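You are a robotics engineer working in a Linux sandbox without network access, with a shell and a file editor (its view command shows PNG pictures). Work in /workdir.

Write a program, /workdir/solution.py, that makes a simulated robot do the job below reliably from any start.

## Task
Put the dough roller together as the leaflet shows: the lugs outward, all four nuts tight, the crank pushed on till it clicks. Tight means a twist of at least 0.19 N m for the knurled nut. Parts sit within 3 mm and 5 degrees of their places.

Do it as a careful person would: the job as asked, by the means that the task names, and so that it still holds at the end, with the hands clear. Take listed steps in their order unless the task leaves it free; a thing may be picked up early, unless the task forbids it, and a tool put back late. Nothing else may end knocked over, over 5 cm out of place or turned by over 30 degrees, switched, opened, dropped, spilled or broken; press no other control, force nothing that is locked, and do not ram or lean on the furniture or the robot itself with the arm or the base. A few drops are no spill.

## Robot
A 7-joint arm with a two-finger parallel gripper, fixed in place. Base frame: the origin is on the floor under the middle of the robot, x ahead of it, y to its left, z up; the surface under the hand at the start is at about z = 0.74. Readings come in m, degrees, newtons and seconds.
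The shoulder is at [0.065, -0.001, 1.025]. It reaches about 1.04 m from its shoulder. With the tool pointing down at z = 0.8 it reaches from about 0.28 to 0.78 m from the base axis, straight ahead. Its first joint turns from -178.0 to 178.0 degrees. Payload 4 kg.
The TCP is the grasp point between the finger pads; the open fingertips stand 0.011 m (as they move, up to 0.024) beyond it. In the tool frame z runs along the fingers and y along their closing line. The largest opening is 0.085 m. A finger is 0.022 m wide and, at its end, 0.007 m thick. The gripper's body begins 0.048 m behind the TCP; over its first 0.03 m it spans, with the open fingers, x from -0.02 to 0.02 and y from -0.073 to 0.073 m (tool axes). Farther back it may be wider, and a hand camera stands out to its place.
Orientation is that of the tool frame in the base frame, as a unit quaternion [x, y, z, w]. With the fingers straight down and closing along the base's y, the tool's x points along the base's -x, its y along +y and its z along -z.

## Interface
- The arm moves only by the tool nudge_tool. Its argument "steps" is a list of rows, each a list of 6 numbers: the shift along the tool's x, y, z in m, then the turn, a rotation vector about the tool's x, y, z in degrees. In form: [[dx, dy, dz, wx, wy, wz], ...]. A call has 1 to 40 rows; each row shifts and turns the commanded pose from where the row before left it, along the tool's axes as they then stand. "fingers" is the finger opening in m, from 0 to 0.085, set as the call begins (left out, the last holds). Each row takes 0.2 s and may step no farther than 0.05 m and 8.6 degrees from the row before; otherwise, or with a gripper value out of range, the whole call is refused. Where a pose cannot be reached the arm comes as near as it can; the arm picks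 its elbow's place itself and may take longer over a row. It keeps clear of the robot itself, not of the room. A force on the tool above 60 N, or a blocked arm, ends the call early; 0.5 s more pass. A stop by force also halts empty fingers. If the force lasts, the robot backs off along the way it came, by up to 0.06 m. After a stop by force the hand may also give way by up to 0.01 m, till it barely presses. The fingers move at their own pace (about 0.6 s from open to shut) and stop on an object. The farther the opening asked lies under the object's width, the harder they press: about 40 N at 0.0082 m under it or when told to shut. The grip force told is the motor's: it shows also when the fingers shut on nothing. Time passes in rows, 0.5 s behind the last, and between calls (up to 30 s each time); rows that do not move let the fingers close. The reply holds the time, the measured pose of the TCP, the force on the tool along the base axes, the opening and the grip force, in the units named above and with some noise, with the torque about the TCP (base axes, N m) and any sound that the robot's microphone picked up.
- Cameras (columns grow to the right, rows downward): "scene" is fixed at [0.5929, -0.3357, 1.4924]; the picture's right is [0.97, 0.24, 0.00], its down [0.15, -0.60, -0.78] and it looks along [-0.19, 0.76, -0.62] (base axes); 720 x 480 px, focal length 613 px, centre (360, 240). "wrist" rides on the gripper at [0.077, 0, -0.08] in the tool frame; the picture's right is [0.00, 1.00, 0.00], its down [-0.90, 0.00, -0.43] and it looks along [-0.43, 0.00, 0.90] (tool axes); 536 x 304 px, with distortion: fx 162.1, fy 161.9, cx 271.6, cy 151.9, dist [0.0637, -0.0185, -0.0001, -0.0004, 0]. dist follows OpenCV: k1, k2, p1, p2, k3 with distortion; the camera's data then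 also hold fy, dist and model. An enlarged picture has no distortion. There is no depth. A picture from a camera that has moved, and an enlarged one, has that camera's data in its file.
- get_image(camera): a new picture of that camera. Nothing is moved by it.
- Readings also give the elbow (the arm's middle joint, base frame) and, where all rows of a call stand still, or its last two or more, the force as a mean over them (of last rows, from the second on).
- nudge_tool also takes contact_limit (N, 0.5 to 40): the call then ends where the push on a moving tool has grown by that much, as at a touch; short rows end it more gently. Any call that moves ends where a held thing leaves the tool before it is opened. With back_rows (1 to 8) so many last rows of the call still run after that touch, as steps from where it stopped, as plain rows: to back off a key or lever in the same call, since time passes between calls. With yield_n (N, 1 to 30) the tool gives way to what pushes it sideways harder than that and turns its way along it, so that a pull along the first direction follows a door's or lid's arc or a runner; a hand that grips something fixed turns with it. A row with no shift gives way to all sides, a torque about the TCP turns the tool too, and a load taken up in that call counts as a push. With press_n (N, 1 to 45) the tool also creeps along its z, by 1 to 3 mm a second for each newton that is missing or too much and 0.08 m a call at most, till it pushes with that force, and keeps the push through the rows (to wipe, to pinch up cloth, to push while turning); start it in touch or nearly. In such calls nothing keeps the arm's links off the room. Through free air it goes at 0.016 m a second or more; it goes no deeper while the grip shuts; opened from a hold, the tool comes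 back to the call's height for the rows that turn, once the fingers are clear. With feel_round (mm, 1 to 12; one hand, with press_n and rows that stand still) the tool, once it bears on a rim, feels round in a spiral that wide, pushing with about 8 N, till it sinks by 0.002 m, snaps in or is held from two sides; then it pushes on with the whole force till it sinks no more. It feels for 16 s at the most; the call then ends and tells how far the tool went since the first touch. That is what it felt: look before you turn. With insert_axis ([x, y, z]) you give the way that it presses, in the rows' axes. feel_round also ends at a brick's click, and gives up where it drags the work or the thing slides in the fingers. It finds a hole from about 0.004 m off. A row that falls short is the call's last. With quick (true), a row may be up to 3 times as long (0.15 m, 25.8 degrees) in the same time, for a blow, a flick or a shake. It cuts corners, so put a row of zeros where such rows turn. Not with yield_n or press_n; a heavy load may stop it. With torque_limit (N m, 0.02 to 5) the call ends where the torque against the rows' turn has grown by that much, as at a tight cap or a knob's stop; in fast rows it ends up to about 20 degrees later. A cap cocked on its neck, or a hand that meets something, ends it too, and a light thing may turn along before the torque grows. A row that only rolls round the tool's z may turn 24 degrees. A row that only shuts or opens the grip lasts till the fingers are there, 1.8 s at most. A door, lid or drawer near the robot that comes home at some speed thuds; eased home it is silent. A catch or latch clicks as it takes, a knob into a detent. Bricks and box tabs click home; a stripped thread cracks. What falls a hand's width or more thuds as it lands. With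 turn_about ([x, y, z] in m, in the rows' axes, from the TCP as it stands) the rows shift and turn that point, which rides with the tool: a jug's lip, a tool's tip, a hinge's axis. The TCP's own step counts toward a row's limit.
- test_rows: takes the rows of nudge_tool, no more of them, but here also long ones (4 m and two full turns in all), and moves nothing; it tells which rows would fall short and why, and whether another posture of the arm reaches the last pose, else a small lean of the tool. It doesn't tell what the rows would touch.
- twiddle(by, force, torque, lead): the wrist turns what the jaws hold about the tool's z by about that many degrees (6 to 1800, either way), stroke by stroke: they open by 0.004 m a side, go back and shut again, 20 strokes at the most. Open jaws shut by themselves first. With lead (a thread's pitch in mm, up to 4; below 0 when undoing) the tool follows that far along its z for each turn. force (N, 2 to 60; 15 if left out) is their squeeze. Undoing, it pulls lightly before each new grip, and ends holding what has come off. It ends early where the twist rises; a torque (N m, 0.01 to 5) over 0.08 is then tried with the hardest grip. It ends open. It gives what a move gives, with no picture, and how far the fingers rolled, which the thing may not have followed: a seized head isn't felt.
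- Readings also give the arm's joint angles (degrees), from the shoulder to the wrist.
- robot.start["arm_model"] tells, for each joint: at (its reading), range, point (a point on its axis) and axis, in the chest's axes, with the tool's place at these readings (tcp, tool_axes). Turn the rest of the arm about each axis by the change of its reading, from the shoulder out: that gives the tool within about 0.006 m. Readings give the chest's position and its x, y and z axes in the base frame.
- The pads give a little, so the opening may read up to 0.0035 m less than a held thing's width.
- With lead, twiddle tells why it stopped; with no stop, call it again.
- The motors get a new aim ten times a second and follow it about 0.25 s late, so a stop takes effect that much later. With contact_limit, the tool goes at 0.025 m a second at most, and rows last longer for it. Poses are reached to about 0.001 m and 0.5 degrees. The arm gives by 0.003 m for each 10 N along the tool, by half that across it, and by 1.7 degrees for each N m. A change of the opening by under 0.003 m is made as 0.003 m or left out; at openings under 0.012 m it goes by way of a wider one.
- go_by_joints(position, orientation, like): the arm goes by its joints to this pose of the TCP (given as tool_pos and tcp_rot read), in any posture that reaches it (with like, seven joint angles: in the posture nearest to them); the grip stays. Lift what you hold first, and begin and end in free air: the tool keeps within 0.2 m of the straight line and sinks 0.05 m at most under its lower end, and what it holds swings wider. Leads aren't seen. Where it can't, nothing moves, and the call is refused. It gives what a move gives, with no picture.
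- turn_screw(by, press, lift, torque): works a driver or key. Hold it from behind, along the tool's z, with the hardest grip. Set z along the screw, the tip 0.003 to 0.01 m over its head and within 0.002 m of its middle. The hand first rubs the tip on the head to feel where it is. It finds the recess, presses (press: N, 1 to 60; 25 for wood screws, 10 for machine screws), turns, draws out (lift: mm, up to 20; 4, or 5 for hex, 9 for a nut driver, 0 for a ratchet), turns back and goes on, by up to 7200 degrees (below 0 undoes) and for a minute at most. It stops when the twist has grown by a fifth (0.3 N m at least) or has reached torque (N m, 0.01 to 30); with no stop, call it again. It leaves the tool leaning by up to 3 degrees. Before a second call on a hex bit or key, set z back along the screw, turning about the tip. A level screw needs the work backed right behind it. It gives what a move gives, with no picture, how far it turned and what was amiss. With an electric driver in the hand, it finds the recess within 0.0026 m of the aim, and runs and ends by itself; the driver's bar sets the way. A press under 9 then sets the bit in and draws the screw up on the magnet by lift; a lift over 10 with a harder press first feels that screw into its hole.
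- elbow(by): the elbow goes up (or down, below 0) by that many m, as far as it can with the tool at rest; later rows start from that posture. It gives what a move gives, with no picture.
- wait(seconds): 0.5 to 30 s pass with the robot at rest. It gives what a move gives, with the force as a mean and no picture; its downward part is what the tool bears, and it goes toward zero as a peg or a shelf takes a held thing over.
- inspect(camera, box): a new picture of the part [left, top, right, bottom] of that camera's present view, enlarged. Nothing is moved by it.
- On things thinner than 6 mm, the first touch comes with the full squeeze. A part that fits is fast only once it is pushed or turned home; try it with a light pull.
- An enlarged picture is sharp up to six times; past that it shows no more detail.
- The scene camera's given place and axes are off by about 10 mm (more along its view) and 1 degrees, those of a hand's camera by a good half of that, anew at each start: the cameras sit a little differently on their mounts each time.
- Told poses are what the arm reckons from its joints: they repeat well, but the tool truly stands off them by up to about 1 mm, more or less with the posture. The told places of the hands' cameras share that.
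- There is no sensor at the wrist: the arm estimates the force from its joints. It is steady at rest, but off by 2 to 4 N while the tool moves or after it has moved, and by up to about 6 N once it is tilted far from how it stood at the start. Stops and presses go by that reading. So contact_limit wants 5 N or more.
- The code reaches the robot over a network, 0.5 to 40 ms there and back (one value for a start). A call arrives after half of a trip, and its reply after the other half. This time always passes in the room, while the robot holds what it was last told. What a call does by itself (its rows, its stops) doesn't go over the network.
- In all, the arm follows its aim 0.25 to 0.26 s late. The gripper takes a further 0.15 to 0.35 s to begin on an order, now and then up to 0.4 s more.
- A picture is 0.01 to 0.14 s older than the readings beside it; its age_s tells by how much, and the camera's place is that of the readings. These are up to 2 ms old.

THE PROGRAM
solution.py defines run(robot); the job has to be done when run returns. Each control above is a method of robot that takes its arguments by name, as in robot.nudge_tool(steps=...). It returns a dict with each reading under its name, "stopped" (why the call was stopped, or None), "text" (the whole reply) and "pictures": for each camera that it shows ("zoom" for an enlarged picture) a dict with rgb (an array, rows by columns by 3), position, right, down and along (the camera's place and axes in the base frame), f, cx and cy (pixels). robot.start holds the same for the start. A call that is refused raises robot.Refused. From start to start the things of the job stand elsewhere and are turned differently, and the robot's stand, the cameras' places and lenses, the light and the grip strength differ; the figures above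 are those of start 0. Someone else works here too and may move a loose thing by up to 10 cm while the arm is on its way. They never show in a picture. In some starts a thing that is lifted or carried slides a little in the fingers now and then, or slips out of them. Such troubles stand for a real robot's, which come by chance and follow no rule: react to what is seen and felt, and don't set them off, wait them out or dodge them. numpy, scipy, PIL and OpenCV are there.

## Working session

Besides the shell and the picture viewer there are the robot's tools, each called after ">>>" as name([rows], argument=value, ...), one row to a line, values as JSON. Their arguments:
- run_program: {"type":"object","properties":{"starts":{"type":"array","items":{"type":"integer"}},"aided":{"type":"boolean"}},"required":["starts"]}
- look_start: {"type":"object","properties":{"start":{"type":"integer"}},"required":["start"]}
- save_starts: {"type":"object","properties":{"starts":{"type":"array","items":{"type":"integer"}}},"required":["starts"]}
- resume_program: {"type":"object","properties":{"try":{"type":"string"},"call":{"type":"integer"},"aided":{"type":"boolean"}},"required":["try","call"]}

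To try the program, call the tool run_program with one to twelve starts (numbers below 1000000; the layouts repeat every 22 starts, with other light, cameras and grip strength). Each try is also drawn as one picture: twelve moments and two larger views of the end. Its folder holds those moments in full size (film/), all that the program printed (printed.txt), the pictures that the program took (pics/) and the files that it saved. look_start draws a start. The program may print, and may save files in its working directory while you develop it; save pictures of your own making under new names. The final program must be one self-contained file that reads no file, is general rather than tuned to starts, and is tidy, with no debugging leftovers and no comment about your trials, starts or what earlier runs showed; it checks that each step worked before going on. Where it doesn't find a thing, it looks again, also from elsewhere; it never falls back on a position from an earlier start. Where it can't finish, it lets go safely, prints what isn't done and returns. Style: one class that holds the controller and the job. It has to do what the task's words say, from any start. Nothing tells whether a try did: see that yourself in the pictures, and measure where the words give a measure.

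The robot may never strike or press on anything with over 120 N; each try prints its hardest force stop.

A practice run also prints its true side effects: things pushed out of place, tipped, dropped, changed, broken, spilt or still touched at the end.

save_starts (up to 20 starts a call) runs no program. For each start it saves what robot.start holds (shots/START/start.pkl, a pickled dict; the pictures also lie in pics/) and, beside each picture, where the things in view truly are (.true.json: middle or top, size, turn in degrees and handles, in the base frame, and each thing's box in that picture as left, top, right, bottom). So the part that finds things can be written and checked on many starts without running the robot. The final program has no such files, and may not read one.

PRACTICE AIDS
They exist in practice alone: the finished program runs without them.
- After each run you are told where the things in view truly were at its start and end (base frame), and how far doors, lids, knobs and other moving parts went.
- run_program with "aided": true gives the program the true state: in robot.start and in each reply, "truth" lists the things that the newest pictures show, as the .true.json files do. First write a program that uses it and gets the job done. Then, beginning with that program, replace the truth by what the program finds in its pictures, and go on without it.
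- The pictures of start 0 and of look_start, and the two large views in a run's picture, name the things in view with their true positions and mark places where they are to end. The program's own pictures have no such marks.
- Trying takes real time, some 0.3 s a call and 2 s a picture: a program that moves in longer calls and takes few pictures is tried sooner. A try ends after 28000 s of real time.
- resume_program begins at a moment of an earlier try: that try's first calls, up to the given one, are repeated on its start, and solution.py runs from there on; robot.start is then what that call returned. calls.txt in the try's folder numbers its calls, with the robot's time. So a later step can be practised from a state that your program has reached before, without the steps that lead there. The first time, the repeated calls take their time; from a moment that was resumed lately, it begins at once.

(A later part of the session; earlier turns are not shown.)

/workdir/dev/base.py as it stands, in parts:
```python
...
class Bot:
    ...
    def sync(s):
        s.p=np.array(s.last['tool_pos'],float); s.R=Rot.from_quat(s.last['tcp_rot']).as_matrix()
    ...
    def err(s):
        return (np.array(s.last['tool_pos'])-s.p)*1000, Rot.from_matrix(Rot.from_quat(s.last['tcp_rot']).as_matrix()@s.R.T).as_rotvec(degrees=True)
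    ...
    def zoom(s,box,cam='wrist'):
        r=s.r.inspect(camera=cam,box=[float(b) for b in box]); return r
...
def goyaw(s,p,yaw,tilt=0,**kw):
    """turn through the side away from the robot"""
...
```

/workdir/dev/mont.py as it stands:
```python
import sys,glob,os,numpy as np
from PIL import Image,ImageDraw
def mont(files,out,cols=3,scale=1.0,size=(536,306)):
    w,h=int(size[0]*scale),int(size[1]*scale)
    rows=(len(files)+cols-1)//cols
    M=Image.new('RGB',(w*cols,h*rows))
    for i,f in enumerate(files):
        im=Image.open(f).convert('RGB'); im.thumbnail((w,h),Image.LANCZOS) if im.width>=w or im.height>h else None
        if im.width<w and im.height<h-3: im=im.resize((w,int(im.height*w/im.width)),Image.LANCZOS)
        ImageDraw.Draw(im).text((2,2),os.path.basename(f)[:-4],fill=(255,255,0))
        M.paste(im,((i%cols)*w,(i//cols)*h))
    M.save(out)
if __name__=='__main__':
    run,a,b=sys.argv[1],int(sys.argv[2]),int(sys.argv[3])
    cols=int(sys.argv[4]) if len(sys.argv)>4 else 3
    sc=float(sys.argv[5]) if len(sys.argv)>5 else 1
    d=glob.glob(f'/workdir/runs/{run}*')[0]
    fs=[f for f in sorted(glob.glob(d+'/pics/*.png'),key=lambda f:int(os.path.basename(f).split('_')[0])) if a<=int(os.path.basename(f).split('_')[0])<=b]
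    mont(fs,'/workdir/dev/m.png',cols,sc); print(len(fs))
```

View /workdir/dev/m.png

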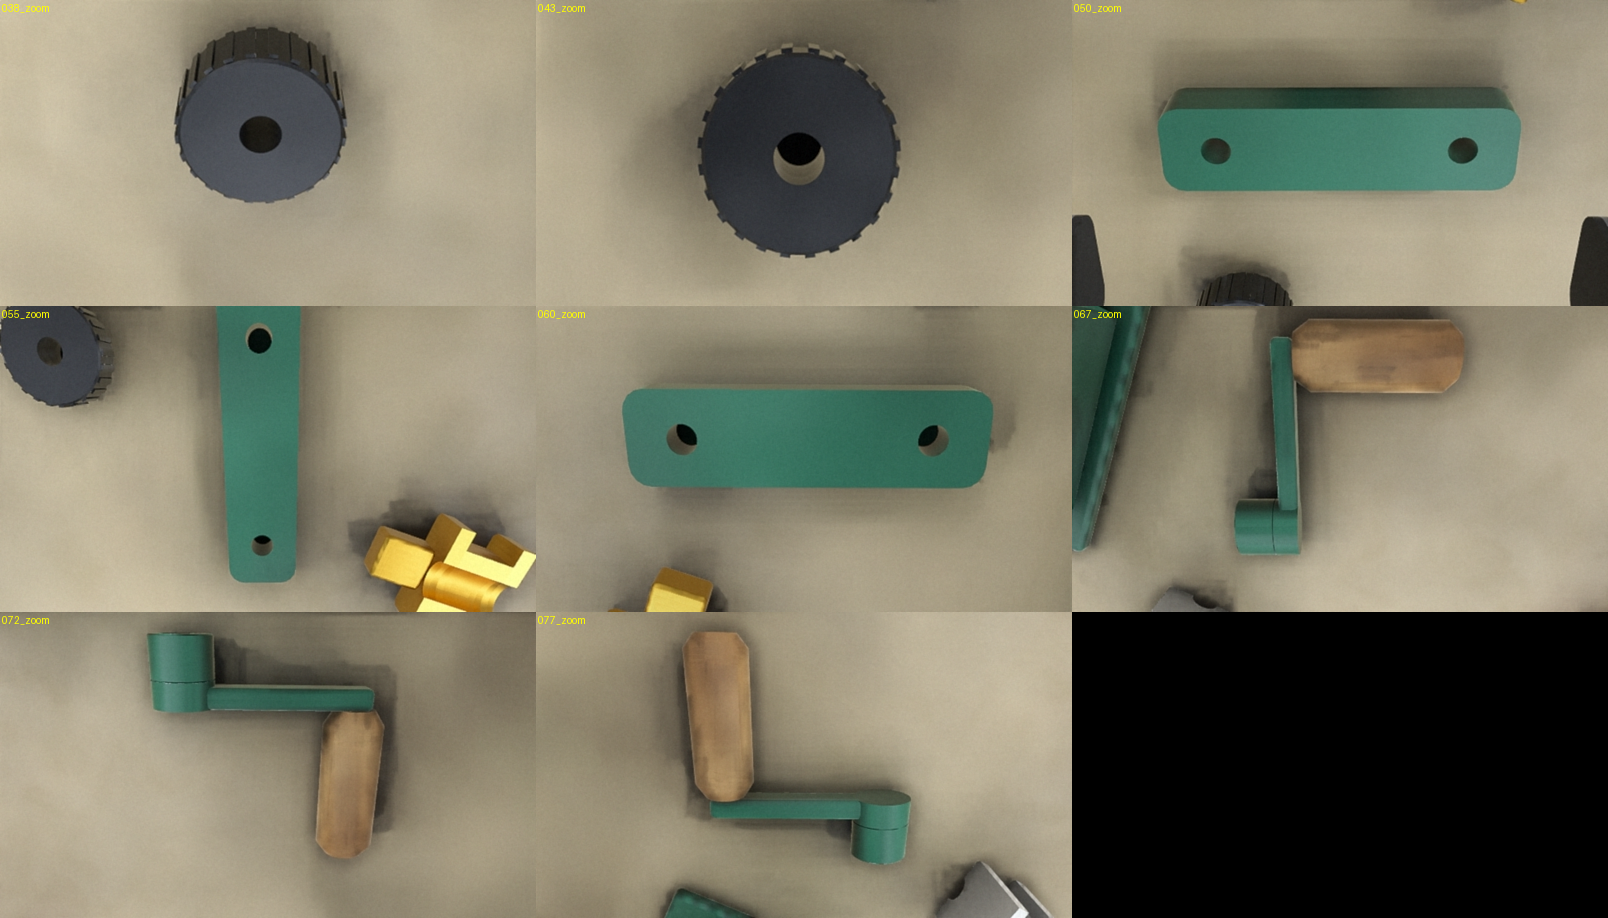

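```bash
cd /workdir && cat > dev/e4.py << 'EOF'
def run(robot):
    b=Bot(robot)
    Z=np.array([0,0,1.])
    def mv(p,yaw,tilt=0):
        b.sync(); r=b.goyaw(p,yaw,tilt)
        e=b.err()
        if r['stopped'] or np.linalg.norm(e[0])>5: print('BAD',r['text']); raise SystemExit
    def d(y): return np.array([np.cos(np.radians(y)),np.sin(np.radians(y)),0])
    sc=robot.start['pictures']['scene']
    def sbox(q,rad):
        q=q-sc['position']; z=q@sc['along']; u=sc['cx']+sc['f']*(q@sc['right'])/z; v=sc['cy']+sc['f']*(q@sc['down'])/z; h=sc['f']*rad/z
        return [u-1.5*h,v-h,u+1.5*h,v+h]
    p=np.array([0.5,-0.27,0.95])
    mv(p+Z*0.1,45); b.last=robot.elbow(by=0.3)
    for yaw,tilt in ((45,-35),(-45,0),(135,0),(45,0)):
        for op in (0.085,0.046,0.015):
            if yaw!=45 and op!=0.046: continue
            if tilt==0 and yaw==45 and op!=0.046: continue
            mv(p,yaw,tilt); b.last=robot.nudge_tool(steps=[[0]*6]*5,fingers=op); print(op,b.last['opening'],b.last['tool_pos'],b.last['tcp_rot'])
            b.zoom(sbox(p-b.R[:,2]*0.07,0.12),'scene')
            if tilt: b.zoom([0,0,536,304])
    for dx in (0.0002,0.0002,0.0002,0.0005,-0.0002,-0.0002,-0.0005,0.001,-0.001,0.003,-0.003):
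        p0=np.array(b.last['tool_pos']); b.last=robot.nudge_tool(steps=[[dx,0,0,0,0,0]]); p1=np.array(b.last['tool_pos']); b.last=robot.wait(seconds=0.5)
        print(dx,np.round(b.R.T@(p1-p0)*1000,2),np.round(b.R.T@(np.array(b.last['tool_pos'])-p0)*1000,2),b.last['wrist_force'])
    for i in range(6):
        b.last=robot.wait(seconds=1); print(b.last['tool_pos'],b.last['tcp_rot'],b.last['wrist_force'],b.last['joint angles'])
    b.last=robot.nudge_tool(steps=[[0]*6]*5,fingers=0.0); print(b.last['text'])
    mv([0.6,-0.27,0.78],0); 
    b.last=robot.nudge_tool(steps=[[0,0,0.002,0,0,0]]*15,contact_limit=6); print(b.last['text'])
    b.last=robot.wait(seconds=1); print(b.last['text'])
    b.last=robot.nudge_tool(steps=[[0,0,-0.01,0,0,0]]); print(b.last['text'])
EOF
cat dev/base.py dev/e4.py > solution.py
```

```text
(no output)
```

>>> run_program(starts=[2], aided=true)

```text
start 2: the program ran to its end; ended at 69 s after 56 calls; force stops 0; side effects: none; picture: runs/006_start2/film.png
truly, at the start (base frame, m): brass bush middle [0.674, -0.06, 0.75], turned 159.0 degrees; brass bush middle [0.309, -0.001, 0.75], turned 79.0 degrees; spacer block middle [0.404, -0.119, 0.763], turned 178.0 degrees; spacer block middle [0.821, -0.118, 0.763], turned -106.0 degrees; pressure block middle [0.487, -0.306, 0.75], turned -26.0 degrees; pressure block middle [0.372, -0.229, 0.75], turned -109.0 degrees; driving roller middle [0.453, 0.366, 0.774], turned 165.0 degrees; idle roller middle [0.545, 0.36, 0.774], turned 165.0 degrees; bearing bridge middle [0.548, 0.18, 0.746], turned -128.0 degrees; bearing bridge middle [0.34, 0.062, 0.746], turned -82.0 degrees; knurled nut middle [0.358, 0.121, 0.748], turned 7.0 degrees; knurled nut middle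 [0.319, 0.352, 0.748], turned 37.0 degrees; knurled nut middle [0.267, -0.173, 0.748], turned 169.0 degrees; knurled nut middle [0.323, 0.193, 0.748], turned 87.0 degrees; crank middle [0.524, -0.148, 0.752], turned 26.0 degrees; roller cradle middle [0.5, 0.372, 0.758], turned -105.0 degrees
truly, at the end (base frame, m): brass bush middle [0.674, -0.06, 0.75], turned 159.0 degrees; brass bush middle [0.309, -0.001, 0.75], turned 79.0 degrees; spacer block middle [0.404, -0.119, 0.763], turned 178.0 degrees; spacer block middle [0.821, -0.118, 0.763], turned -106.0 degrees; pressure block middle [0.487, -0.306, 0.75], turned -26.0 degrees; pressure block middle [0.372, -0.229, 0.75], turned -109.0 degrees; driving roller middle [0.453, 0.366, 0.774], turned 165.0 degrees; idle roller middle [0.545, 0.36, 0.774], turned 165.0 degrees; bearing bridge middle [0.548, 0.18, 0.746], turned -128.0 degrees; bearing bridge middle [0.34, 0.062, 0.746], turned -82.0 degrees; knurled nut middle [0.358, 0.121, 0.748], turned 7.0 degrees; knurled nut middle [0.267, -0.173, 0.748], turned 169.0 degrees; knurled nut middle [0.323, 0.193, 0.748], turned 87.0 degrees; crank middle [0.524, -0.148, 0.752], turned 26.0 degrees
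001, -0.001] [0.0, -1.1, -1.0] [-14.5, 34.1, 29.2, 80.9, -17.2, 69.4, 90.7]
[0.5, -0.27, 0.9491] [0.924, 0.383, 0.001, -0.001] [0.1, -1.1, -0.9] [-14.5, 34.1, 29.2, 80.9, -17.2, 69.4, 90.7]
[0.5, -0.2701, 0.9491] [0.924, 0.383, 0.001, -0.001] [0.1, -1.2, -1.2] [-14.5, 34.1, 29.2, 80.9, -17.2, 69.4, 90.7]
[0.5, -0.27, 0.9491] [0.924, 0.383, 0.001, -0.001] [0.3, -1.1, -1.3] [-14.5, 34.1, 29.2, 80.9, -17.2, 69.4, 90.7]
[0.5, -0.27, 0.9491] [0.924, 0.383, 0.001, -0.001] [-0.1, -1.3, -1.1] [-14.5, 34.1, 29.2, 80.9, -17.2, 69.4, 90.7]
[0.5, -0.2701, 0.9491] [0.924, 0.383, 0.001, -0.001] [0.1, -1.2, -1.2] [-14.5, 34.1, 29.2, 80.9, -17.2, 69.4, 90.7]
clock: 62.5
tool_pos: [0.5, -0.27, 0.9491]
tcp_rot: [0.924, 0.383, 0.001, -0.001]
wrist_force: [0.1, -1.1, -0.9]
mean force: [0.13, -1.14, -1.12]
torque: [0.18, -0.17, -0.09]
opening: 0.0
grip_force: 26.2
joint angles: [-14.5, 34.1, 29.2, 80.9, -17.2, 69.4, 90.7]
elbow: [0.2898, -0.066, 1.3711]
joints allow a turn about the tool's z of: [300.0, -140.0]
chest position: [0.0, -0.0001, 1.0247]
chest axes: [[1.0, 0.0, 0.0], [0.0, 1.0, 0.0], [0.0, 0.0, 1.0]]
clock: 67.2
tool_pos: [0.5996, -0.2705, 0.764]
tcp_rot: [1.0, 0.002, -0.002, 0.004]
wrist_force: [0.2, -1.0, 0.9]
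torque: [0.09, -0.06, 0.11]
opening: 0.0
grip_force: 25.5
joint angles: [-9.8, 59.6, 35.1, 70.9, -34.6, 59.7, 48.8]
elbow: [0.418, -0.069, 1.234]
joints allow a turn about the tool's z of: [240.0, -180.0]
chest position: [0.0, -0.0001, 1.0247]
chest axes: [[1.0, 0.0, 0.0], [0.0, 1.0, 0.0], [0.0, 0.0, 1.0]]
stopped in row 11: the force on the tool changed by as much as was asked; the commanded pose now lies on the row's line, as far along as the tool got
clock: 68.8
tool_pos: [0.5997, -0.2707, 0.764]
tcp_rot: [1.0, 0.002, -0.001, 0.004]
wrist_force: [0.4, -0.9, 0.3]
mean force: [0.27, -0.98, 0.37]
torque: [0.06, -0.08, 0.08]
opening: 0.0
grip_force: 26.0
joint angles: [-9.8, 59.6, 35.2, 70.9, -34.6, 59.7, 48.8]
elbow: [0.418, -0.069, 1.234]
chest position: [0.0, -0.0001, 1.0247]
chest axes: [[1.0, 0.0, 0.0], [0.0, 1.0, 0.0], [0.0, 0.0, 1.0]]
clock: 69.5
tool_pos: [0.6001, -0.2711, 0.7739]
tcp_rot: [1.0, 0.001, -0.001, 0.004]
wrist_force: [0.6, -1.8, 0.0]
torque: [0.3, 0.02, -0.02]
opening: 0.0
grip_force: 25.6
joint angles: [-9.8, 58.8, 35.4, 70.6, -34.1, 60.7, 48.4]
elbow: [0.416, -0.0681, 1.2391]
joints allow a turn about the tool's z of: [240.0, -180.0]
chest position: [0.0, -0.0001, 1.0247]
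chest axes: [[1.0, 0.0, 0.0], [0.0, 1.0, 0.0], [0.0, 0.0, 1.0]]
```

```bash
cd /workdir && head -26 runs/006*/printed.txt; python3 - << 'EOF'
import sys; sys.path.insert(0,'dev')
from mont import mont
import glob
fs=sorted(glob.glob('runs/006*/pics/*zoom.png')); print(fs)
mont(fs,'dev/m.png',3,1.0,(540,360))
EOF
```

```text
0.085 0.0851 [0.4999, -0.2702, 0.9497] [0.881, 0.364, 0.277, -0.117]
0.046 0.0464 [0.4996, -0.27, 0.9499] [0.881, 0.366, 0.279, -0.113]
0.015 0.0152 [0.5005, -0.2693, 0.9498] [0.881, 0.364, 0.277, -0.117]
0.046 0.046 [0.5002, -0.2705, 0.9508] [0.924, -0.384, 0.002, 0.001]
0.046 0.046 [0.4999, -0.2704, 0.9507] [0.381, 0.925, 0.0, -0.002]
0.046 0.046 [0.4999, -0.2702, 0.9491] [0.924, 0.383, 0.001, -0.001]
0.0002 [0. 0. 0.] [0. 0. 0.] [-0.4, -2.0, -0.7]
0.0002 [0. 0. 0.] [0. 0. 0.] [-0.3, -2.2, -0.8]
0.0002 [ 0.92 -0.07  0.  ] [ 0.78 -0.07  0.  ] [-0.2, -2.1, -0.8]
0.0005 [-0.07  0.07  0.  ] [0. 0. 0.] [-0.2, -2.0, -0.8]
-0.0002 [-0.07  0.07  0.  ] [-0.07  0.07  0.  ] [-0.2, -2.0, -0.7]
-0.0002 [0. 0. 0.] [0. 0. 0.] [-0.3, -2.0, -0.8]
-0.0005 [-0.92 -0.07 -0.1 ] [-0.78 -0.07 -0.1 ] [-0.6, -1.6, -0.7]
0.001 [ 1.27 -0.14  0.1 ] [ 1.06 -0.07  0.1 ] [-0.5, -2.2, -1.1]
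-0.001 [-1.34 -0.07  0.3 ] [-1.2  -0.07  0.3 ] [-0.1, -2.0, -0.7]
0.003 [ 3.75  0.35 -0.3 ] [ 3.54  0.42 -0.4 ] [-0.8, -2.2, -1.1]
-0.003 [-3.32 -0.21  0.1 ] [-3.11 -0.28  0.2 ] [-0.1, -1.4, -1.1]
[0.5, -0.27, 0.9491] [0.924, 0.383, 0.001, -0.001] [0.0, -1.1, -1.0] [-14.5, 34.1, 29.2, 80.9, -17.2, 69.4, 90.7]
[0.5, -0.27, 0.9491] [0.924, 0.383, 0.001, -0.001] [0.1, -1.1, -0.9] [-14.5, 34.1, 29.2, 80.9, -17.2, 69.4, 90.7]
[0.5, -0.2701, 0.9491] [0.924, 0.383, 0.001, -0.001] [0.1, -1.2, -1.2] [-14.5, 34.1, 29.2, 80.9, -17.2, 69.4, 90.7]
[0.5, -0.27, 0.9491] [0.924, 0.383, 0.001, -0.001] [0.3, -1.1, -1.3] [-14.5, 34.1, 29.2, 80.9, -17.2, 69.4, 90.7]
[0.5, -0.27, 0.9491] [0.924, 0.383, 0.001, -0.001] [-0.1, -1.3, -1.1] [-14.5, 34.1, 29.2, 80.9, -17.2, 69.4, 90.7]
[0.5, -0.2701, 0.9491] [0.924, 0.383, 0.001, -0.001] [0.1, -1.2, -1.2] [-14.5, 34.1, 29.2, 80.9, -17.2, 69.4, 90.7]
clock: 62.5
tool_pos: [0.5, -0.27, 0.9491]
tcp_rot: [0.924, 0.383, 0.001, -0.001]
['runs/006_start2/pics/006_zoom.png', 'runs/006_start2/pics/007_zoom.png', 'runs/006_start2/pics/011_zoom.png', 'runs/006_start2/pics/012_zoom.png', 'runs/006_start2/pics/015_zoom.png', 'runs/006_start2/pics/016_zoom.png', 'runs/006_start2/pics/020_zoom.png', 'runs/006_start2/pics/024_zoom.png', 'runs/006_start2/pics/028_zoom.png']
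```

View /workdir/dev/m.png

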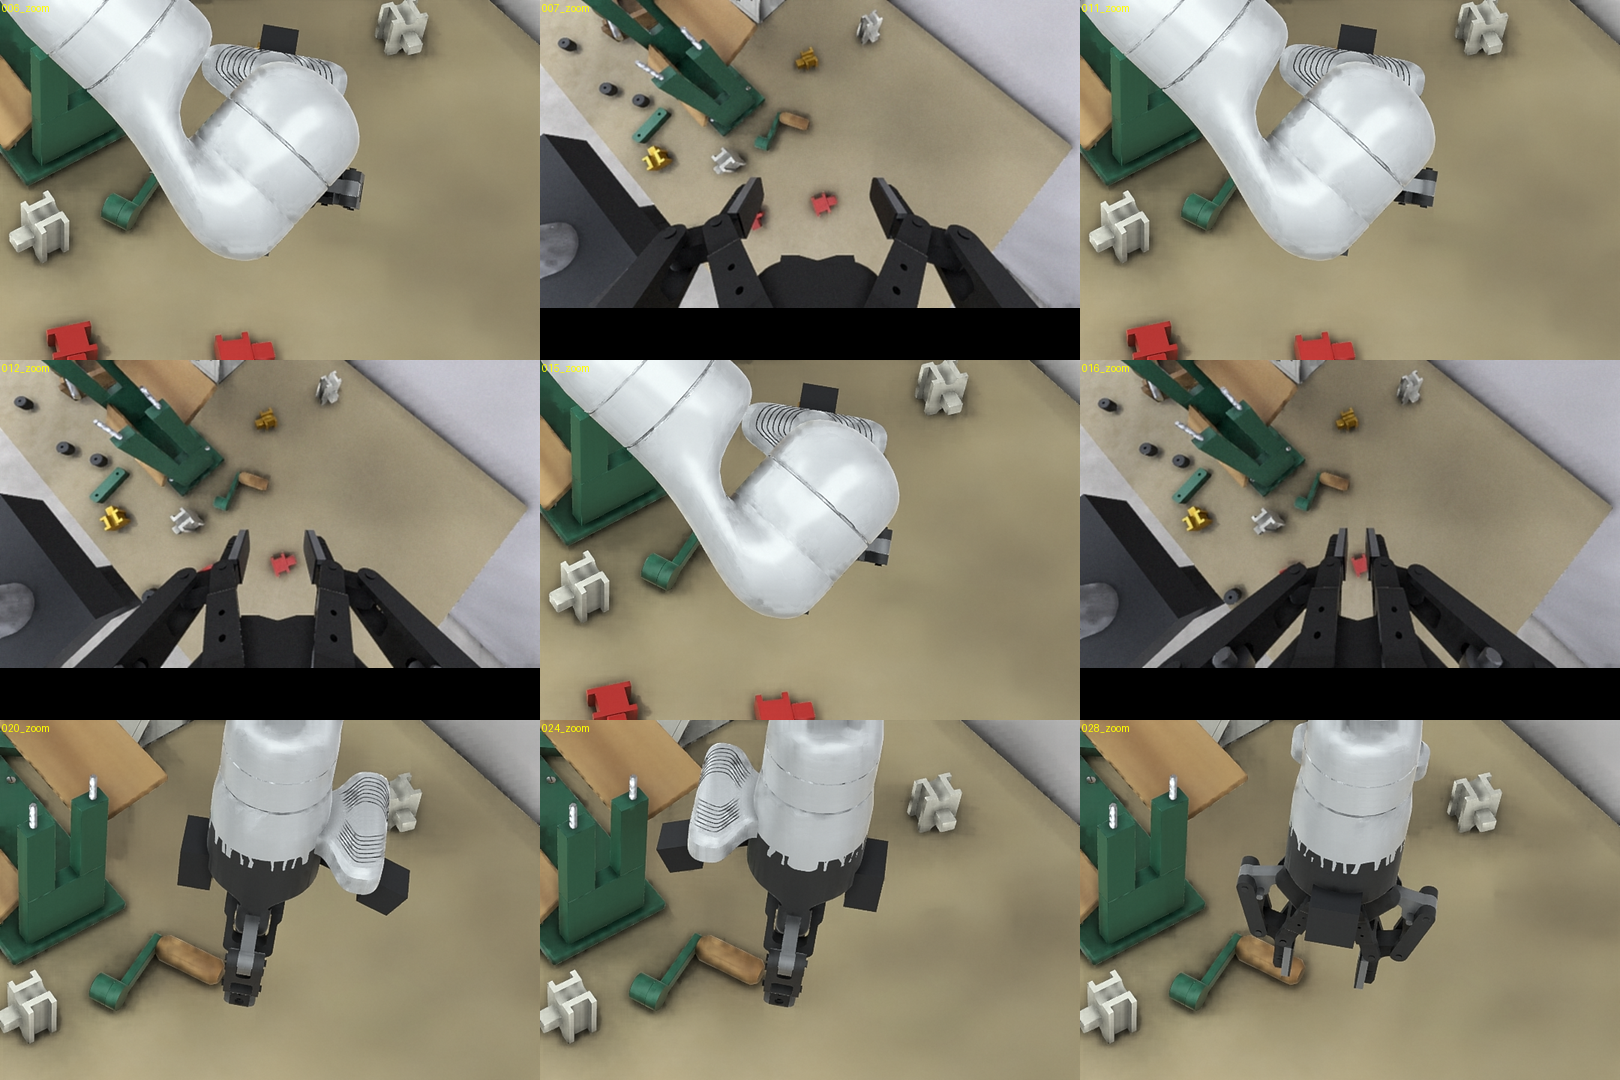

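```bash
cd /workdir
mkdir -p src && cat > src/a_head.py << 'EOF'
"""Puts the dough roller together as its leaflet shows.

Every thing is modelled as a few convex solids. The models serve three ends: their edges are fitted
to the pictures of the hand camera, they hide one another in those pictures, and they keep the hand
clear of the room. Lengths are in metres unless marked mm; poses are 4 x 4 matrices.
"""
from functools import lru_cache
from itertools import product
from types import SimpleNamespace as Record

import cv2
import numpy as np
from scipy.spatial import ConvexHull
from scipy.spatial.transform import Rotation

MM = 0.001
EOF
cat > src/b_geom.py << 'EOF'


# ---------------------------------------------------------------- poses

def shift(x=0.0, y=0.0, z=0.0):
    pose = np.eye(4)
    pose[:3, 3] = x, y, z
    return pose


def turn(axis, degrees):
    i, j = {"x": (1, 2), "y": (2, 0), "z": (0, 1)}[axis]
    c, s = np.cos(np.radians(degrees)), np.sin(np.radians(degrees))
    pose = np.eye(4)
    pose[i, i], pose[i, j], pose[j, i], pose[j, j] = c, -s, s, c
    return pose


def twist(vector):
    """The pose of a shift and a rotation vector (radians)."""
    pose = shift(*vector[:3])
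    pose[:3, :3] = cv2.Rodrigues(np.array(vector[3:], float))[0]
    return pose


def inverse(pose):
    back = np.eye(4)
    back[:3, :3] = pose[:3, :3].T
    back[:3, 3] = -pose[:3, :3].T @ pose[:3, 3]
    return back


def carry(pose, points):
    return np.asarray(points, float) @ pose[:3, :3].T + pose[:3, 3]


def rotation_vector(matrix):
    return Rotation.from_matrix(matrix[:3, :3]).as_rotvec()


def gap(a, b):
    """How far two poses lie apart: (metres, degrees)."""
    return (np.linalg.norm(a[:3, 3] - b[:3, 3]),
            np.degrees(np.linalg.norm(rotation_vector(a[:3, :3].T @ b[:3, :3]))))


def wrap(degrees):
    return (degrees + 180.0) % 360.0 - 180.0


def heading(vector):
    return np.degrees(np.arctan2(vector[1], vector[0]))


def hand_down(yaw=0.0, lean=0.0, roll=0.0):
    """Fingers down, camera toward yaw; lean tips the hand toward its camera, roll to the side."""
    return turn("z", yaw) @ turn("x", 180.0 + roll) @ turn("y", -lean)


# ---------------------------------------------------------------- solids (given in mm)

def box(xs, ys, zs, bevel=0.0):
    corners = np.array(list(product(sorted(xs), sorted(ys), sorted(zs))), float)
    if not bevel:
        return corners
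    inward = np.sign(corners.mean(0) - corners) * bevel
    return np.vstack([corners + inward * (1 - np.eye(3)[axis]) for axis in range(3)])


def lathe(profile, axis, at=(0.0, 0.0), sides=32):
    """A turned solid; profile holds (place along the axis, radius)."""
    angle = (np.arange(sides) + 0.5) * 2 * np.pi / sides
    grow = 3 / (2 + np.cos(np.pi / sides))
    points = np.vstack([np.c_[np.full(sides, float(along)), at[0] + grow * radius * np.cos(angle),
                              at[1] + grow * radius * np.sin(angle)] for along, radius in profile])
    return points if axis == "x" else points[:, [1, 2, 0]]


def slab(outline, xs):
    """An outline in y and z, drawn out along x."""
    return np.array([(x, y, z) for x in xs for y, z in outline], float)


def rim(x, y, z, radius, up):
    """The edge of a round hole in a level face."""
    angle = np.linspace(0, 2 * np.pi, 17)
    points = np.c_[x + radius * np.cos(angle), y + radius * np.sin(angle), np.full(17, z)]
    points[:, :2] += (points[:, :2] - (x, y)) * 0.02
    return [(a, b, (0, 0, up)) for a, b in zip(points, points[1:])]


def facets(points):
    """The planes of a convex solid, and its edges with the normals of their two faces."""
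    hull = ConvexHull(points)
    planes = hull.equations
    edges = []
    for i, (corners, others) in enumerate(zip(hull.simplices, hull.neighbors)):
        for k, j in enumerate(others):
            if i < j and planes[i, :3] @ planes[j, :3] < 0.99999:
                a, b = points[np.delete(corners, k)]
                edges.append((a, b, planes[i, :3], planes[j, :3]))
    return planes[np.unique(planes.round(6), axis=0, return_index=True)[1]], edges


def make_shape(solids, lines=(), hollow=None, spacing=1.5):
    """A shape from convex solids, with further lines on its faces; hollow tells points cut away."""
    planes, rows = [], []
    found = [facets(np.asarray(points, float) * MM) for points in solids]
    drawn = [(np.array(a) * MM, np.array(b) * MM, np.array(n, float), np.array(n, float))
             for a, b, n in lines]
    for owner, (faces, edges) in enumerate(found + [(None, drawn)]):
        if faces is not None:
            planes.append(faces)
        for a, b, first, second in edges:
            length = np.linalg.norm(b - a)
            count = max(1, round(length / (spacing * MM)))
            kind = 2 if faces is None else int(first @ second < 0.68)
            rest = np.r_[(b - a) / length, first, second, kind, owner, length / count]
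            rows += [np.r_[a + (b - a) * (k + 0.5) / count, rest] for k in range(count)]
    rows = np.array(rows)
    shape = Record(planes=np.vstack(planes), corners=[np.asarray(p, float) * MM for p in solids],
                   first=np.cumsum([0] + [len(p) for p in planes[:-1]]))
    buried = distances(shape, rows[:, :3]) < 0.02 * MM
    buried &= rows[:, 13:14] != np.arange(len(solids))
    keep = ~buried.any(1)
    if hollow:
        keep &= ~hollow(rows[:, :3] / MM)
    rows = rows[keep | (rows[:, 12] == 2)]
    shape.points, shape.tangents = rows[:, :3], rows[:, 3:6]
    shape.left, shape.right = rows[:, 6:9], rows[:, 9:12]
    shape.sharp, shape.lengths = rows[:, 12] > 0, rows[:, 14]
    corners = np.vstack(shape.corners)
    shape.low, shape.high = corners.min(0), corners.max(0)
    shape.middle = (shape.low + shape.high) / 2
    shape.radius = np.linalg.norm(corners - shape.middle, axis=1).max()
    probes = np.vstack([corners, shape.points])
    shape.probes = probes[np.unique((probes / (3 * MM)).round(), axis=0, return_index=True)[1]]
    return shape


def distances(shape, points):
    """For each point and solid, how far the point lies outside of the solid's planes."""
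    return np.maximum.reduceat(points @ shape.planes[:, :3].T + shape.planes[:, 3], shape.first, 1)


def hidden(shape, points, eye):
    """Which points the shape hides from the eye (all in the shape's frame)."""
    start = points @ shape.planes[:, :3].T + shape.planes[:, 3] + 0.05 * MM
    slope = shape.planes[:, :3] @ eye + shape.planes[:, 3] + 0.05 * MM - start
    slope[slope == 0] = 1e-12
    cross = -start / slope
    enter = np.maximum.reduceat(np.where(slope < 0, cross, 0.0), shape.first, 1)
    leave = np.minimum.reduceat(np.where(slope > 0, cross, 1.0), shape.first, 1)
    return (np.maximum(enter, 0) < np.minimum(leave, 1)).any(1)


def clearance(shape, pose, others, enough=0.02):
    """The least distance between a shape and other (shape, pose) pairs, up to enough."""
    least = enough
    for other, place in others:
        relative = inverse(place) @ pose
        if np.linalg.norm(carry(relative, shape.middle) - other.middle) > shape.radius + other.radius + least:
            continue
        for points, solid in ((carry(relative, shape.probes), other),
                              (carry(inverse(relative), other.probes), shape)):
            points = points[((points > solid.low - least) & (points < solid.high + least)).all(1)]
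            if len(points):
                least = min(least, distances(solid, points).min())
        if least <= 0:
            break
    return least
EOF
cat > dev/lib.py << 'EOF'
import glob,json,os,sys
import numpy as np, cv2
from PIL import Image
NS={}
def load_src(names=None):
    src=''.join(open(f).read() for f in sorted(glob.glob('/workdir/src/*.py')) if names is None or os.path.basename(f)[0] in names)
    open('/tmp/_sol.py','w').write(src)
    exec(compile(src,'/tmp/_sol.py','exec'),NS)
    return NS
def pic(run,n,kind=None):
    d=glob.glob(f'/workdir/runs/{run}*')[0] if not run.startswith('/') else run
    f=[g for g in glob.glob(f'{d}/pics/*.png') if int(os.path.basename(g).split('_')[0])==n and (kind is None or kind in g)][0]
    j=json.load(open(f[:-4]+'.json'))
    j={k:(np.array(v) if isinstance(v,list) else v) for k,v in j.items()}
    j['rgb']=np.array(Image.open(f).convert('RGB')); j['name']=os.path.basename(f)
    return j
def tile(ims,out,cols=3):
    h=max(i.shape[0] for i in ims); w=max(i.shape[1] for i in ims)
    rows=(len(ims)+cols-1)//cols
    M=np.zeros((h*rows,w*cols,3),np.uint8)
    for k,i in enumerate(ims): M[(k//cols)*h:(k//cols)*h+i.shape[0],(k%cols)*w:(k%cols)*w+i.shape[1]]=i
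    Image.fromarray(M).save(out)
EOF
python3 - << 'EOF'
import sys; sys.path.insert(0,'/workdir/dev')
from lib import *
ims=[]
for n,(x,y) in ((10,(110,130)),(31,(150,10)),(34,(160,120)),(5,(120,120))):
    r=pic('004',n)['rgb'][y:y+140,x:x+200]
    ims.append(cv2.resize(r,None,fx=3.5,fy=3.5,interpolation=cv2.INTER_CUBIC))
tile(ims,'/workdir/dev/m.png',2)
EOF
```

```text
(no output)
```

View /workdir/dev/m.png

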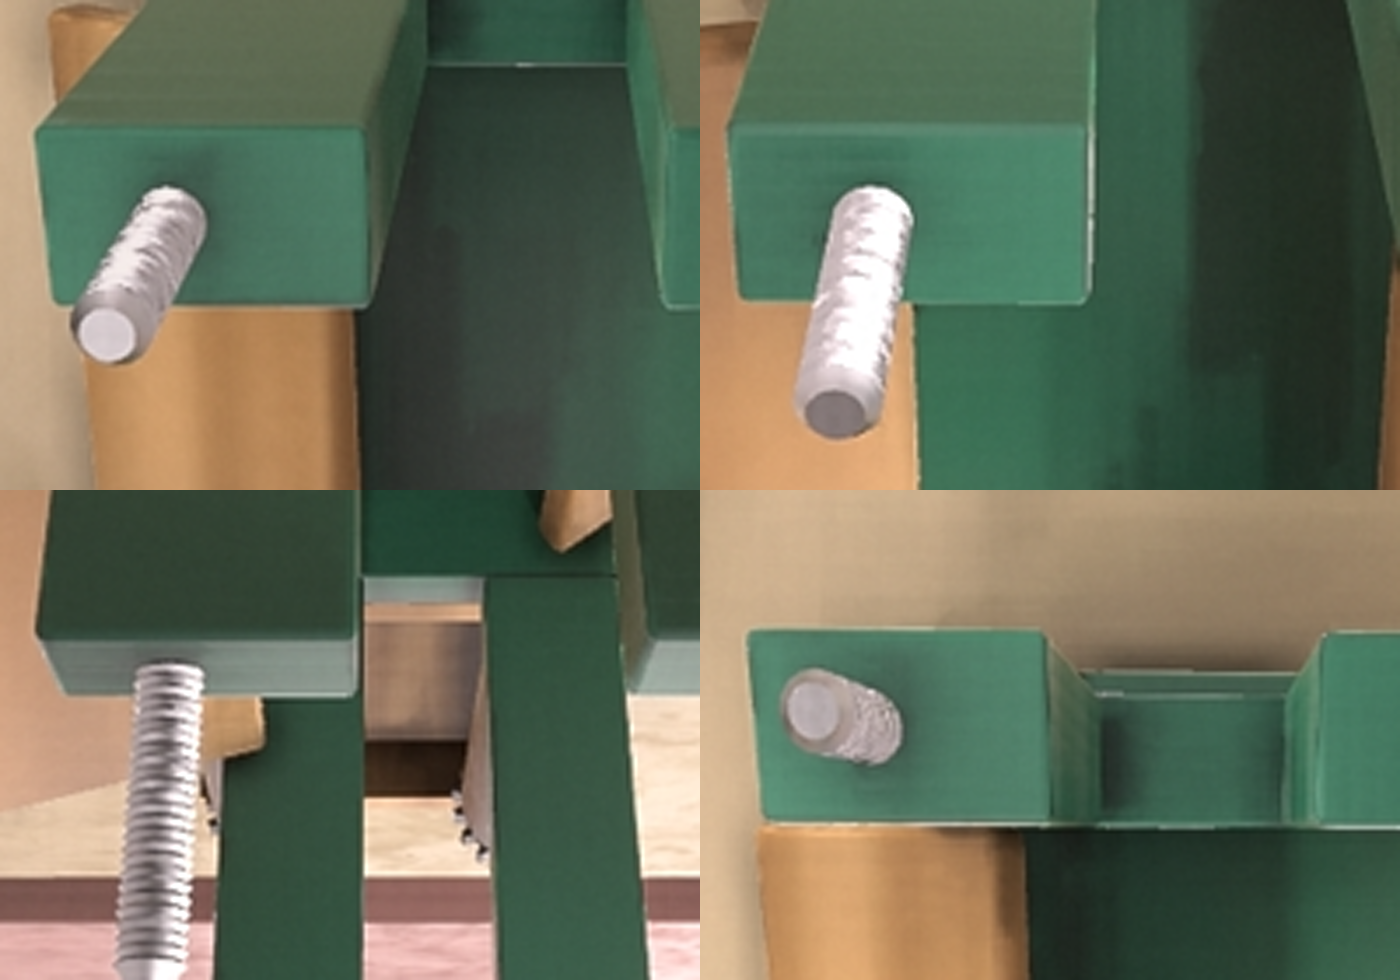

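```bash
cd /workdir && cat > src/d_vision.py << 'EOF'


# ---------------------------------------------------------------- pictures

def make_view(picture):
    """A picture without distortion, with its camera's told pose."""
    rgb = np.asarray(picture["rgb"], np.uint8)
    f, cx, cy = picture["f"], picture["cx"] - 0.5, picture["cy"] - 0.5
    if picture.get("dist") is not None:
        lens = np.array([[f, 0, cx], [0, picture.get("fy", f), cy], [0, 0, 1]])
        ideal = np.array([[f, 0, cx], [0, f, cy], [0, 0, 1]])
        rgb = cv2.undistort(rgb, lens, np.array(picture["dist"], float), None, ideal)
    told = shift(*picture["position"])
    u, _, v = np.linalg.svd(np.column_stack([picture["right"], picture["down"], picture["along"]]))
    told[:3, :3] = u @ v
    lab = cv2.cvtColor(rgb.astype(np.float32) / 255, cv2.COLOR_RGB2Lab)
    return Record(rgb=rgb, lab=cv2.GaussianBlur(lab, (0, 0), 0.7) * np.float32([1, 1.5, 1.5]), f=f,
                  centre=np.array([cx, cy]), size=np.array(rgb.shape[1::-1]), told=told, pose=told,
                  blockers=[])


def project(view, points):
    """Pixels of points given in the camera's frame."""
    return view.centre + view.f * points[..., :2] / np.maximum(points[..., 2:], 0.005)


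def cast(view, pixels, height):
    """Where the rays through these pixels meet the level plane at that height."""
    pixels = np.asarray(pixels, float)
    rays = np.concatenate([(pixels - view.centre) / view.f, np.ones(pixels.shape[:-1] + (1,))], -1)
    rays = rays @ view.pose[:3, :3].T
    return view.pose[:3, 3] + rays * (height - view.pose[2, 3]) / np.minimum(rays[..., 2:], -1e-3)


def visible_edges(shape, pose, view, most=400, border=3, blocked=True):
    """The shape's edge points that show in the view, with their pixels and edge normals."""
    relative = inverse(view.pose) @ pose
    eye = inverse(relative)[:3, 3]
    sight = eye - shape.points
    sight /= np.linalg.norm(sight, axis=1, keepdims=True)
    left, right = (shape.left * sight).sum(1), (shape.right * sight).sum(1)
    outline = (left > 0) != (right > 0)
    seen = carry(relative, shape.points)
    pixels = project(view, seen)
    along = project(view, seen + shape.tangents @ relative[:3, :3].T * 1e-4) - pixels
    length = np.linalg.norm(along, axis=1) * 1e4
    keep = outline | (shape.sharp & (np.minimum(left, right) > 0.12))
    keep &= (seen[:, 2] > 0.02) & (pixels > border).all(1) & (pixels < view.size - 1 - border).all(1)
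    keep &= length * seen[:, 2] > 0.25 * view.f
    index = np.flatnonzero(keep)
    if len(index):
        run = np.cumsum(length[index] * shape.lengths[index])
        index = index[np.unique((run / max(2.0, run[-1] / (1.5 * most))).astype(int), return_index=True)[1]]
        index = index[~hidden(shape, shape.points[index], eye)]
    for other, place in view.blockers if blocked else ():
        if len(index):
            back = inverse(place)
            index = index[~hidden(other, carry(back @ pose, shape.points[index]), carry(back, view.pose[:3, 3]))]
    normals = along[index, ::-1] * (1, -1) * 1e4 / length[index, None]
    outward = (shape.left[index] + shape.right[index]) @ relative[:3, :3].T
    normals[((project(view, seen[index] + outward * 1e-4) - pixels[index]) * normals).sum(1) < 0] *= -1
    return Record(points=shape.points[index], pixels=pixels[index], normals=normals,
                  outline=outline[index], scale=view.f / seen[index, 2], index=index)


def sample(image, pixels):
    return cv2.remap(image, pixels.astype(np.float32), None, cv2.INTER_LINEAR, borderMode=cv2.BORDER_REPLICATE)


def edge_peaks(view, edges, reach, count=3):
    """The strongest colour steps along each edge normal: offsets in pixels, and strengths."""
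    steps = np.arange(-reach - 2, reach + 3)
    line = edges.pixels[:, None] + steps[None, :, None] * edges.normals[:, None]
    side = (edges.normals[:, ::-1] * (1.2, -1.2))[:, None]
    colours = sum(sample(view.lab, line + k * side) for k in (-1, 0, 1)) / 3
    slope = np.linalg.norm(colours[:, 2:] - colours[:, :-2], axis=2)
    before, at, after = slope[:, :-2], slope[:, 1:-1], slope[:, 2:]
    peaks = np.where((at >= before) & (at > after), at, 0.0)
    offsets = steps[2:-2] + 0.5 * (before - after) / np.minimum(before - 2 * at + after, -1e-6)
    best = np.argsort(-peaks, axis=1)[:, :count]
    return np.take_along_axis(offsets, best, 1), np.take_along_axis(peaks, best, 1)


def fit_edges(shape, views, place, spread, reaches, start=None, most=400):
    """Finds the numbers x for which the shape's edges meet those of the pictures.

    place(x, view) gives the poses of the shape and of the camera; spread is how far each number is
    expected to lie from zero; reaches are the search widths of the rounds. Also gives the share of
    the edge points that found an edge, and the count of edge points.
    """
    spread = np.asarray(spread, float)
    x = np.zeros(len(spread)) if start is None else np.array(start, float)

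    def across(numbers, view, edges):
        pose, camera = place(numbers, view)
        pixels = project(view, carry(inverse(camera) @ pose, edges.points))
        return ((pixels - edges.pixels) * edges.normals).sum(1)

    share, total = 0.0, 0
    for reach in reaches:
        matches = []
        for view in views:
            pose, view.pose = place(x, view)
            edges = visible_edges(shape, pose, view, most)
            if len(edges.points) >= 6:
                pixels = int(np.clip(np.ceil(reach * np.median(edges.scale)), 2, 45))
                matches.append((view, edges, pixels, *edge_peaks(view, edges, pixels)))
        if not matches:
            return x, 0.0, 0
        slopes = [np.column_stack([across(x + step, view, edges) for step in np.diag(spread * 1e-3)]) * 1e3
                  for view, edges, *_ in matches]
        move = np.zeros(len(x))
        for narrowing in (0.7, 0.5, 0.35, 0.25):
            normal, pull, met = np.eye(len(x)), -(x / spread + move), []
            for (view, edges, pixels, offsets, strengths), slope in zip(matches, slopes):
                misses = offsets - (slope @ move)[:, None]
                trust = strengths ** 2 / (strengths ** 2 + 36)
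                weights = trust / (1 + (misses / max(0.7, pixels * narrowing)) ** 2) ** 2
                pick = np.arange(len(misses)), (weights * np.sqrt(strengths)).argmax(1)
                weight = weights[pick] * np.where(edges.outline, 1.0, 0.5)
                normal += slope.T @ (slope * weight[:, None])
                pull += slope.T @ (weight * misses[pick])
                near = np.abs(misses) < np.maximum(1.2, 0.35 * MM * edges.scale)[:, None]
                met.append((trust * near).max(1))
            move += np.linalg.solve(normal, pull)
        x = x + move * spread
        met = np.concatenate(met)
        share, total = met.mean(), len(met)
    for view in views:
        view.pose = place(x, view)[1]
    return x, share, total
EOF
cat >> dev/lib.py << 'EOF'
def overlay(view,items,z=1,crop=None,label=None):
    im=cv2.resize(view.rgb,None,fx=z,fy=z,interpolation=cv2.INTER_CUBIC) if z!=1 else view.rgb.copy()
    for k,(sh,pose) in enumerate(items):
        e=NS['visible_edges'](sh,pose,view,1500)
        for p,o in zip(e.pixels,e.outline):
            q=(p+0.5)*z-0.5
            cv2.circle(im,(int(round(q[0]*16)),int(round(q[1]*16))),10,(255,0,255) if o else (0,255,255),-1,cv2.LINE_AA,4)
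    if label: cv2.putText(im,label,(3,12),cv2.FONT_HERSHEY_SIMPLEX,0.4,(255,255,0),1)
    return im
def dimfit(build,dims,free,views,place,spread,x0,reaches,verbose=True):
    """joint fit of pose numbers and dimensions; build(dims)->shape"""
    from scipy.spatial import cKDTree
    g=NS; x=np.array(x0,float); dims=dict(dims); spread=np.array(spread,float)
    for reach in reaches:
        sh=build(dims); D=[]
        key=lambda s:np.c_[s.points*1000,np.abs(s.tangents)*0.3,(s.left+s.right)*0.3]
        for k in free:
            s2=build({**dims,k:dims[k]+0.003})
            dd,i=cKDTree(key(s2)).query(key(sh)); d=(s2.points[i]-sh.points)/0.003; d[dd>0.02]=0; D.append(d)
        rows=[]
        for v in views:
            pose,v.pose=place(x,v); e=g['visible_edges'](sh,pose,v,800)
            if len(e.points)<6: continue
            px=int(np.clip(np.ceil(reach*np.median(e.scale)),2,45)); off,st=g['edge_peaks'](v,e,px)
            def ac(xx,P):
                po,ca=place(xx,v); return ((g['project'](v,g['carry'](g['inverse'](ca)@po,P))-e.pixels)*e.normals).sum(1)
            J=[ac(x+s,e.points)*1e3 for s in np.diag(spread*1e-3)]+[ac(x,e.points+d[e.index]*1e-3)*1e3*3 for d in D]
            rows.append((np.column_stack(J),off,st,px,e))
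        n=len(x)+len(free); mv=np.zeros(n)
        for nar in (0.7,0.5,0.35,0.25):
            H=np.eye(n); b=-(np.r_[x/spread,np.zeros(len(free))]+mv); R=[]
            for J,off,st,px,e in rows:
                m=off-(J@mv)[:,None]; w=st**2/(st**2+36)/(1+(m/max(0.7,px*nar))**2)**2
                pk=np.arange(len(m)),(w*np.sqrt(st)).argmax(1); ww=w[pk]*np.where(e.outline,1,.5)
                H+=J.T@(J*ww[:,None]); b+=J.T@(ww*m[pk]); R.append(np.median(np.abs(m[pk])))
            mv+=np.linalg.solve(H,b)
        x=x+mv[:len(x)]*spread
        for k,d in zip(free,mv[len(x):]): dims[k]+=3*d
    if verbose: print({k:round(float(dims[k]),2) for k in free},'res',np.round(R,2))
    for v in views: v.pose=place(x,v)[1]
    return x,dims
EOF
cat > dev/fitframe.py << 'EOF'
import sys; sys.path.insert(0,'/workdir/dev')
from lib import *
globals().update(load_src('abd'))
def frame(d):
    S=[box((-d['bx'],d['bx']),(-d['by'],d['by']),(0,d['bz']),1.0)]
    for s in (-1,1):
        xs=(s*(d['cx']-d['t']/2),s*(d['cx']+d['t']/2))
        S.append(box(xs,(-d['yo'],d['yo']),(d['bz'],d['floor']),d['bv']))
        for t in (-1,1):
            S.append(box(xs,(t*d['yi'],t*d['yo']),(d['floor'],d['top']),d['bv']))
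            S.append(lathe([(d['top'],d['sr']),(d['tip']-1.5,d['sr']),(d['tip'],1.9)],'z',(s*d['cx'],t*d['sy']),16))
    for p in 'hl':
        a=np.array([d[p+'y0'],d[p+'z0']]);b=np.array([d[p+'y1'],d[p+'z1']]);n=(b-a)[::-1]*(1,-1)/np.linalg.norm(b-a)*d[p+'t']
        S.append(slab([a,b,b+n,a+n],(-d[p+'x'],d[p+'x'])))
    return make_shape(S,spacing=2.5)
D=dict(bx=115,by=60,bz=8,cx=97,t=16,yo=42,yi=12,floor=80,top=165,tip=190,sr=3,sy=29,bv=0.6,hy0=35,hz0=130,hy1=115,hz1=160,ht=5,hx=88,ly0=-60,lz0=45,ly1=-25,lz1=75,lt=5,lx=88)
if __name__=='__main__':
    ns=[4,5,6,10,11,14,15,16,20,21,22,25,26,31,34,35,42,43]
    V=[make_view(pic('004',n)) for n in ns]
    # hand-picked stud tips
    obs={5:[((156,183),(-1,-1)),((358,184),(-1,1))],6:[((157,253),(1,-1)),((354,256),(1,1))],10:[((141,227),(-1,-1)),((373,228),(-1,1))],16:[((466,41),(1,1)),((387,263),(1,-1))],15:[((314,263),(-1,-1))],31:[((188,127),(1,1)),((438,128),(1,-1))],42:[((264,187),(1,-1)),((168,269),(1,1))],21:[((198,145),(-1,1)),((412,146),(-1,-1))]}
    from scipy.optimize import least_squares
    def res(x):
        F=shift(.372+x[0],.472+x[1],.74)@turn('z',-45+x[2]); r=[]
        for n,L in obs.items():
            v=V[ns.index(n)]
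            for uv,(a,b) in L:
                r+=list(project(v,carry(inverse(v.told@twist(x[6:12]))@F,[a*x[3],b*x[4],x[5]]))-uv)
        return np.r_[r,x[6:9]/0.005,x[9:]/0.01]
    s=least_squares(res,[0,0,0,.097,.029,.19,0,0,0,0,0,0],loss='soft_l1'); print(s.x.round(4),np.abs(s.fun).max())
    x=s.x; D.update(cx=x[3]*1e3,sy=x[4]*1e3,tip=x[5]*1e3,top=x[5]*1e3-25)
    F=shift(.372+x[0],.472+x[1],.74)@turn('z',-45+x[2])
    for v in V: v.pose=v.told@twist(x[6:])
    import pickle; pickle.dump((F,x[6:],D),open('/workdir/dev/f0.pkl','wb'))
    sh=frame(D); print(len(sh.points),len(sh.planes))
    tile([overlay(V[ns.index(n)],[(sh,F)]) for n in (4,10,14,20,35,42)],'/workdir/dev/m.png')
EOF
time python3 dev/fitframe.py
```

```text
[ 0.01   -0.0195 -0.1277  0.0969  0.0291  0.179  -0.0036  0.0029  0.0136
 -0.0022 -0.0006  0.0015] 4.309297499902357
5004 330
real	0m2.260s
user	0m1.779s
sys	0m0.341s
```

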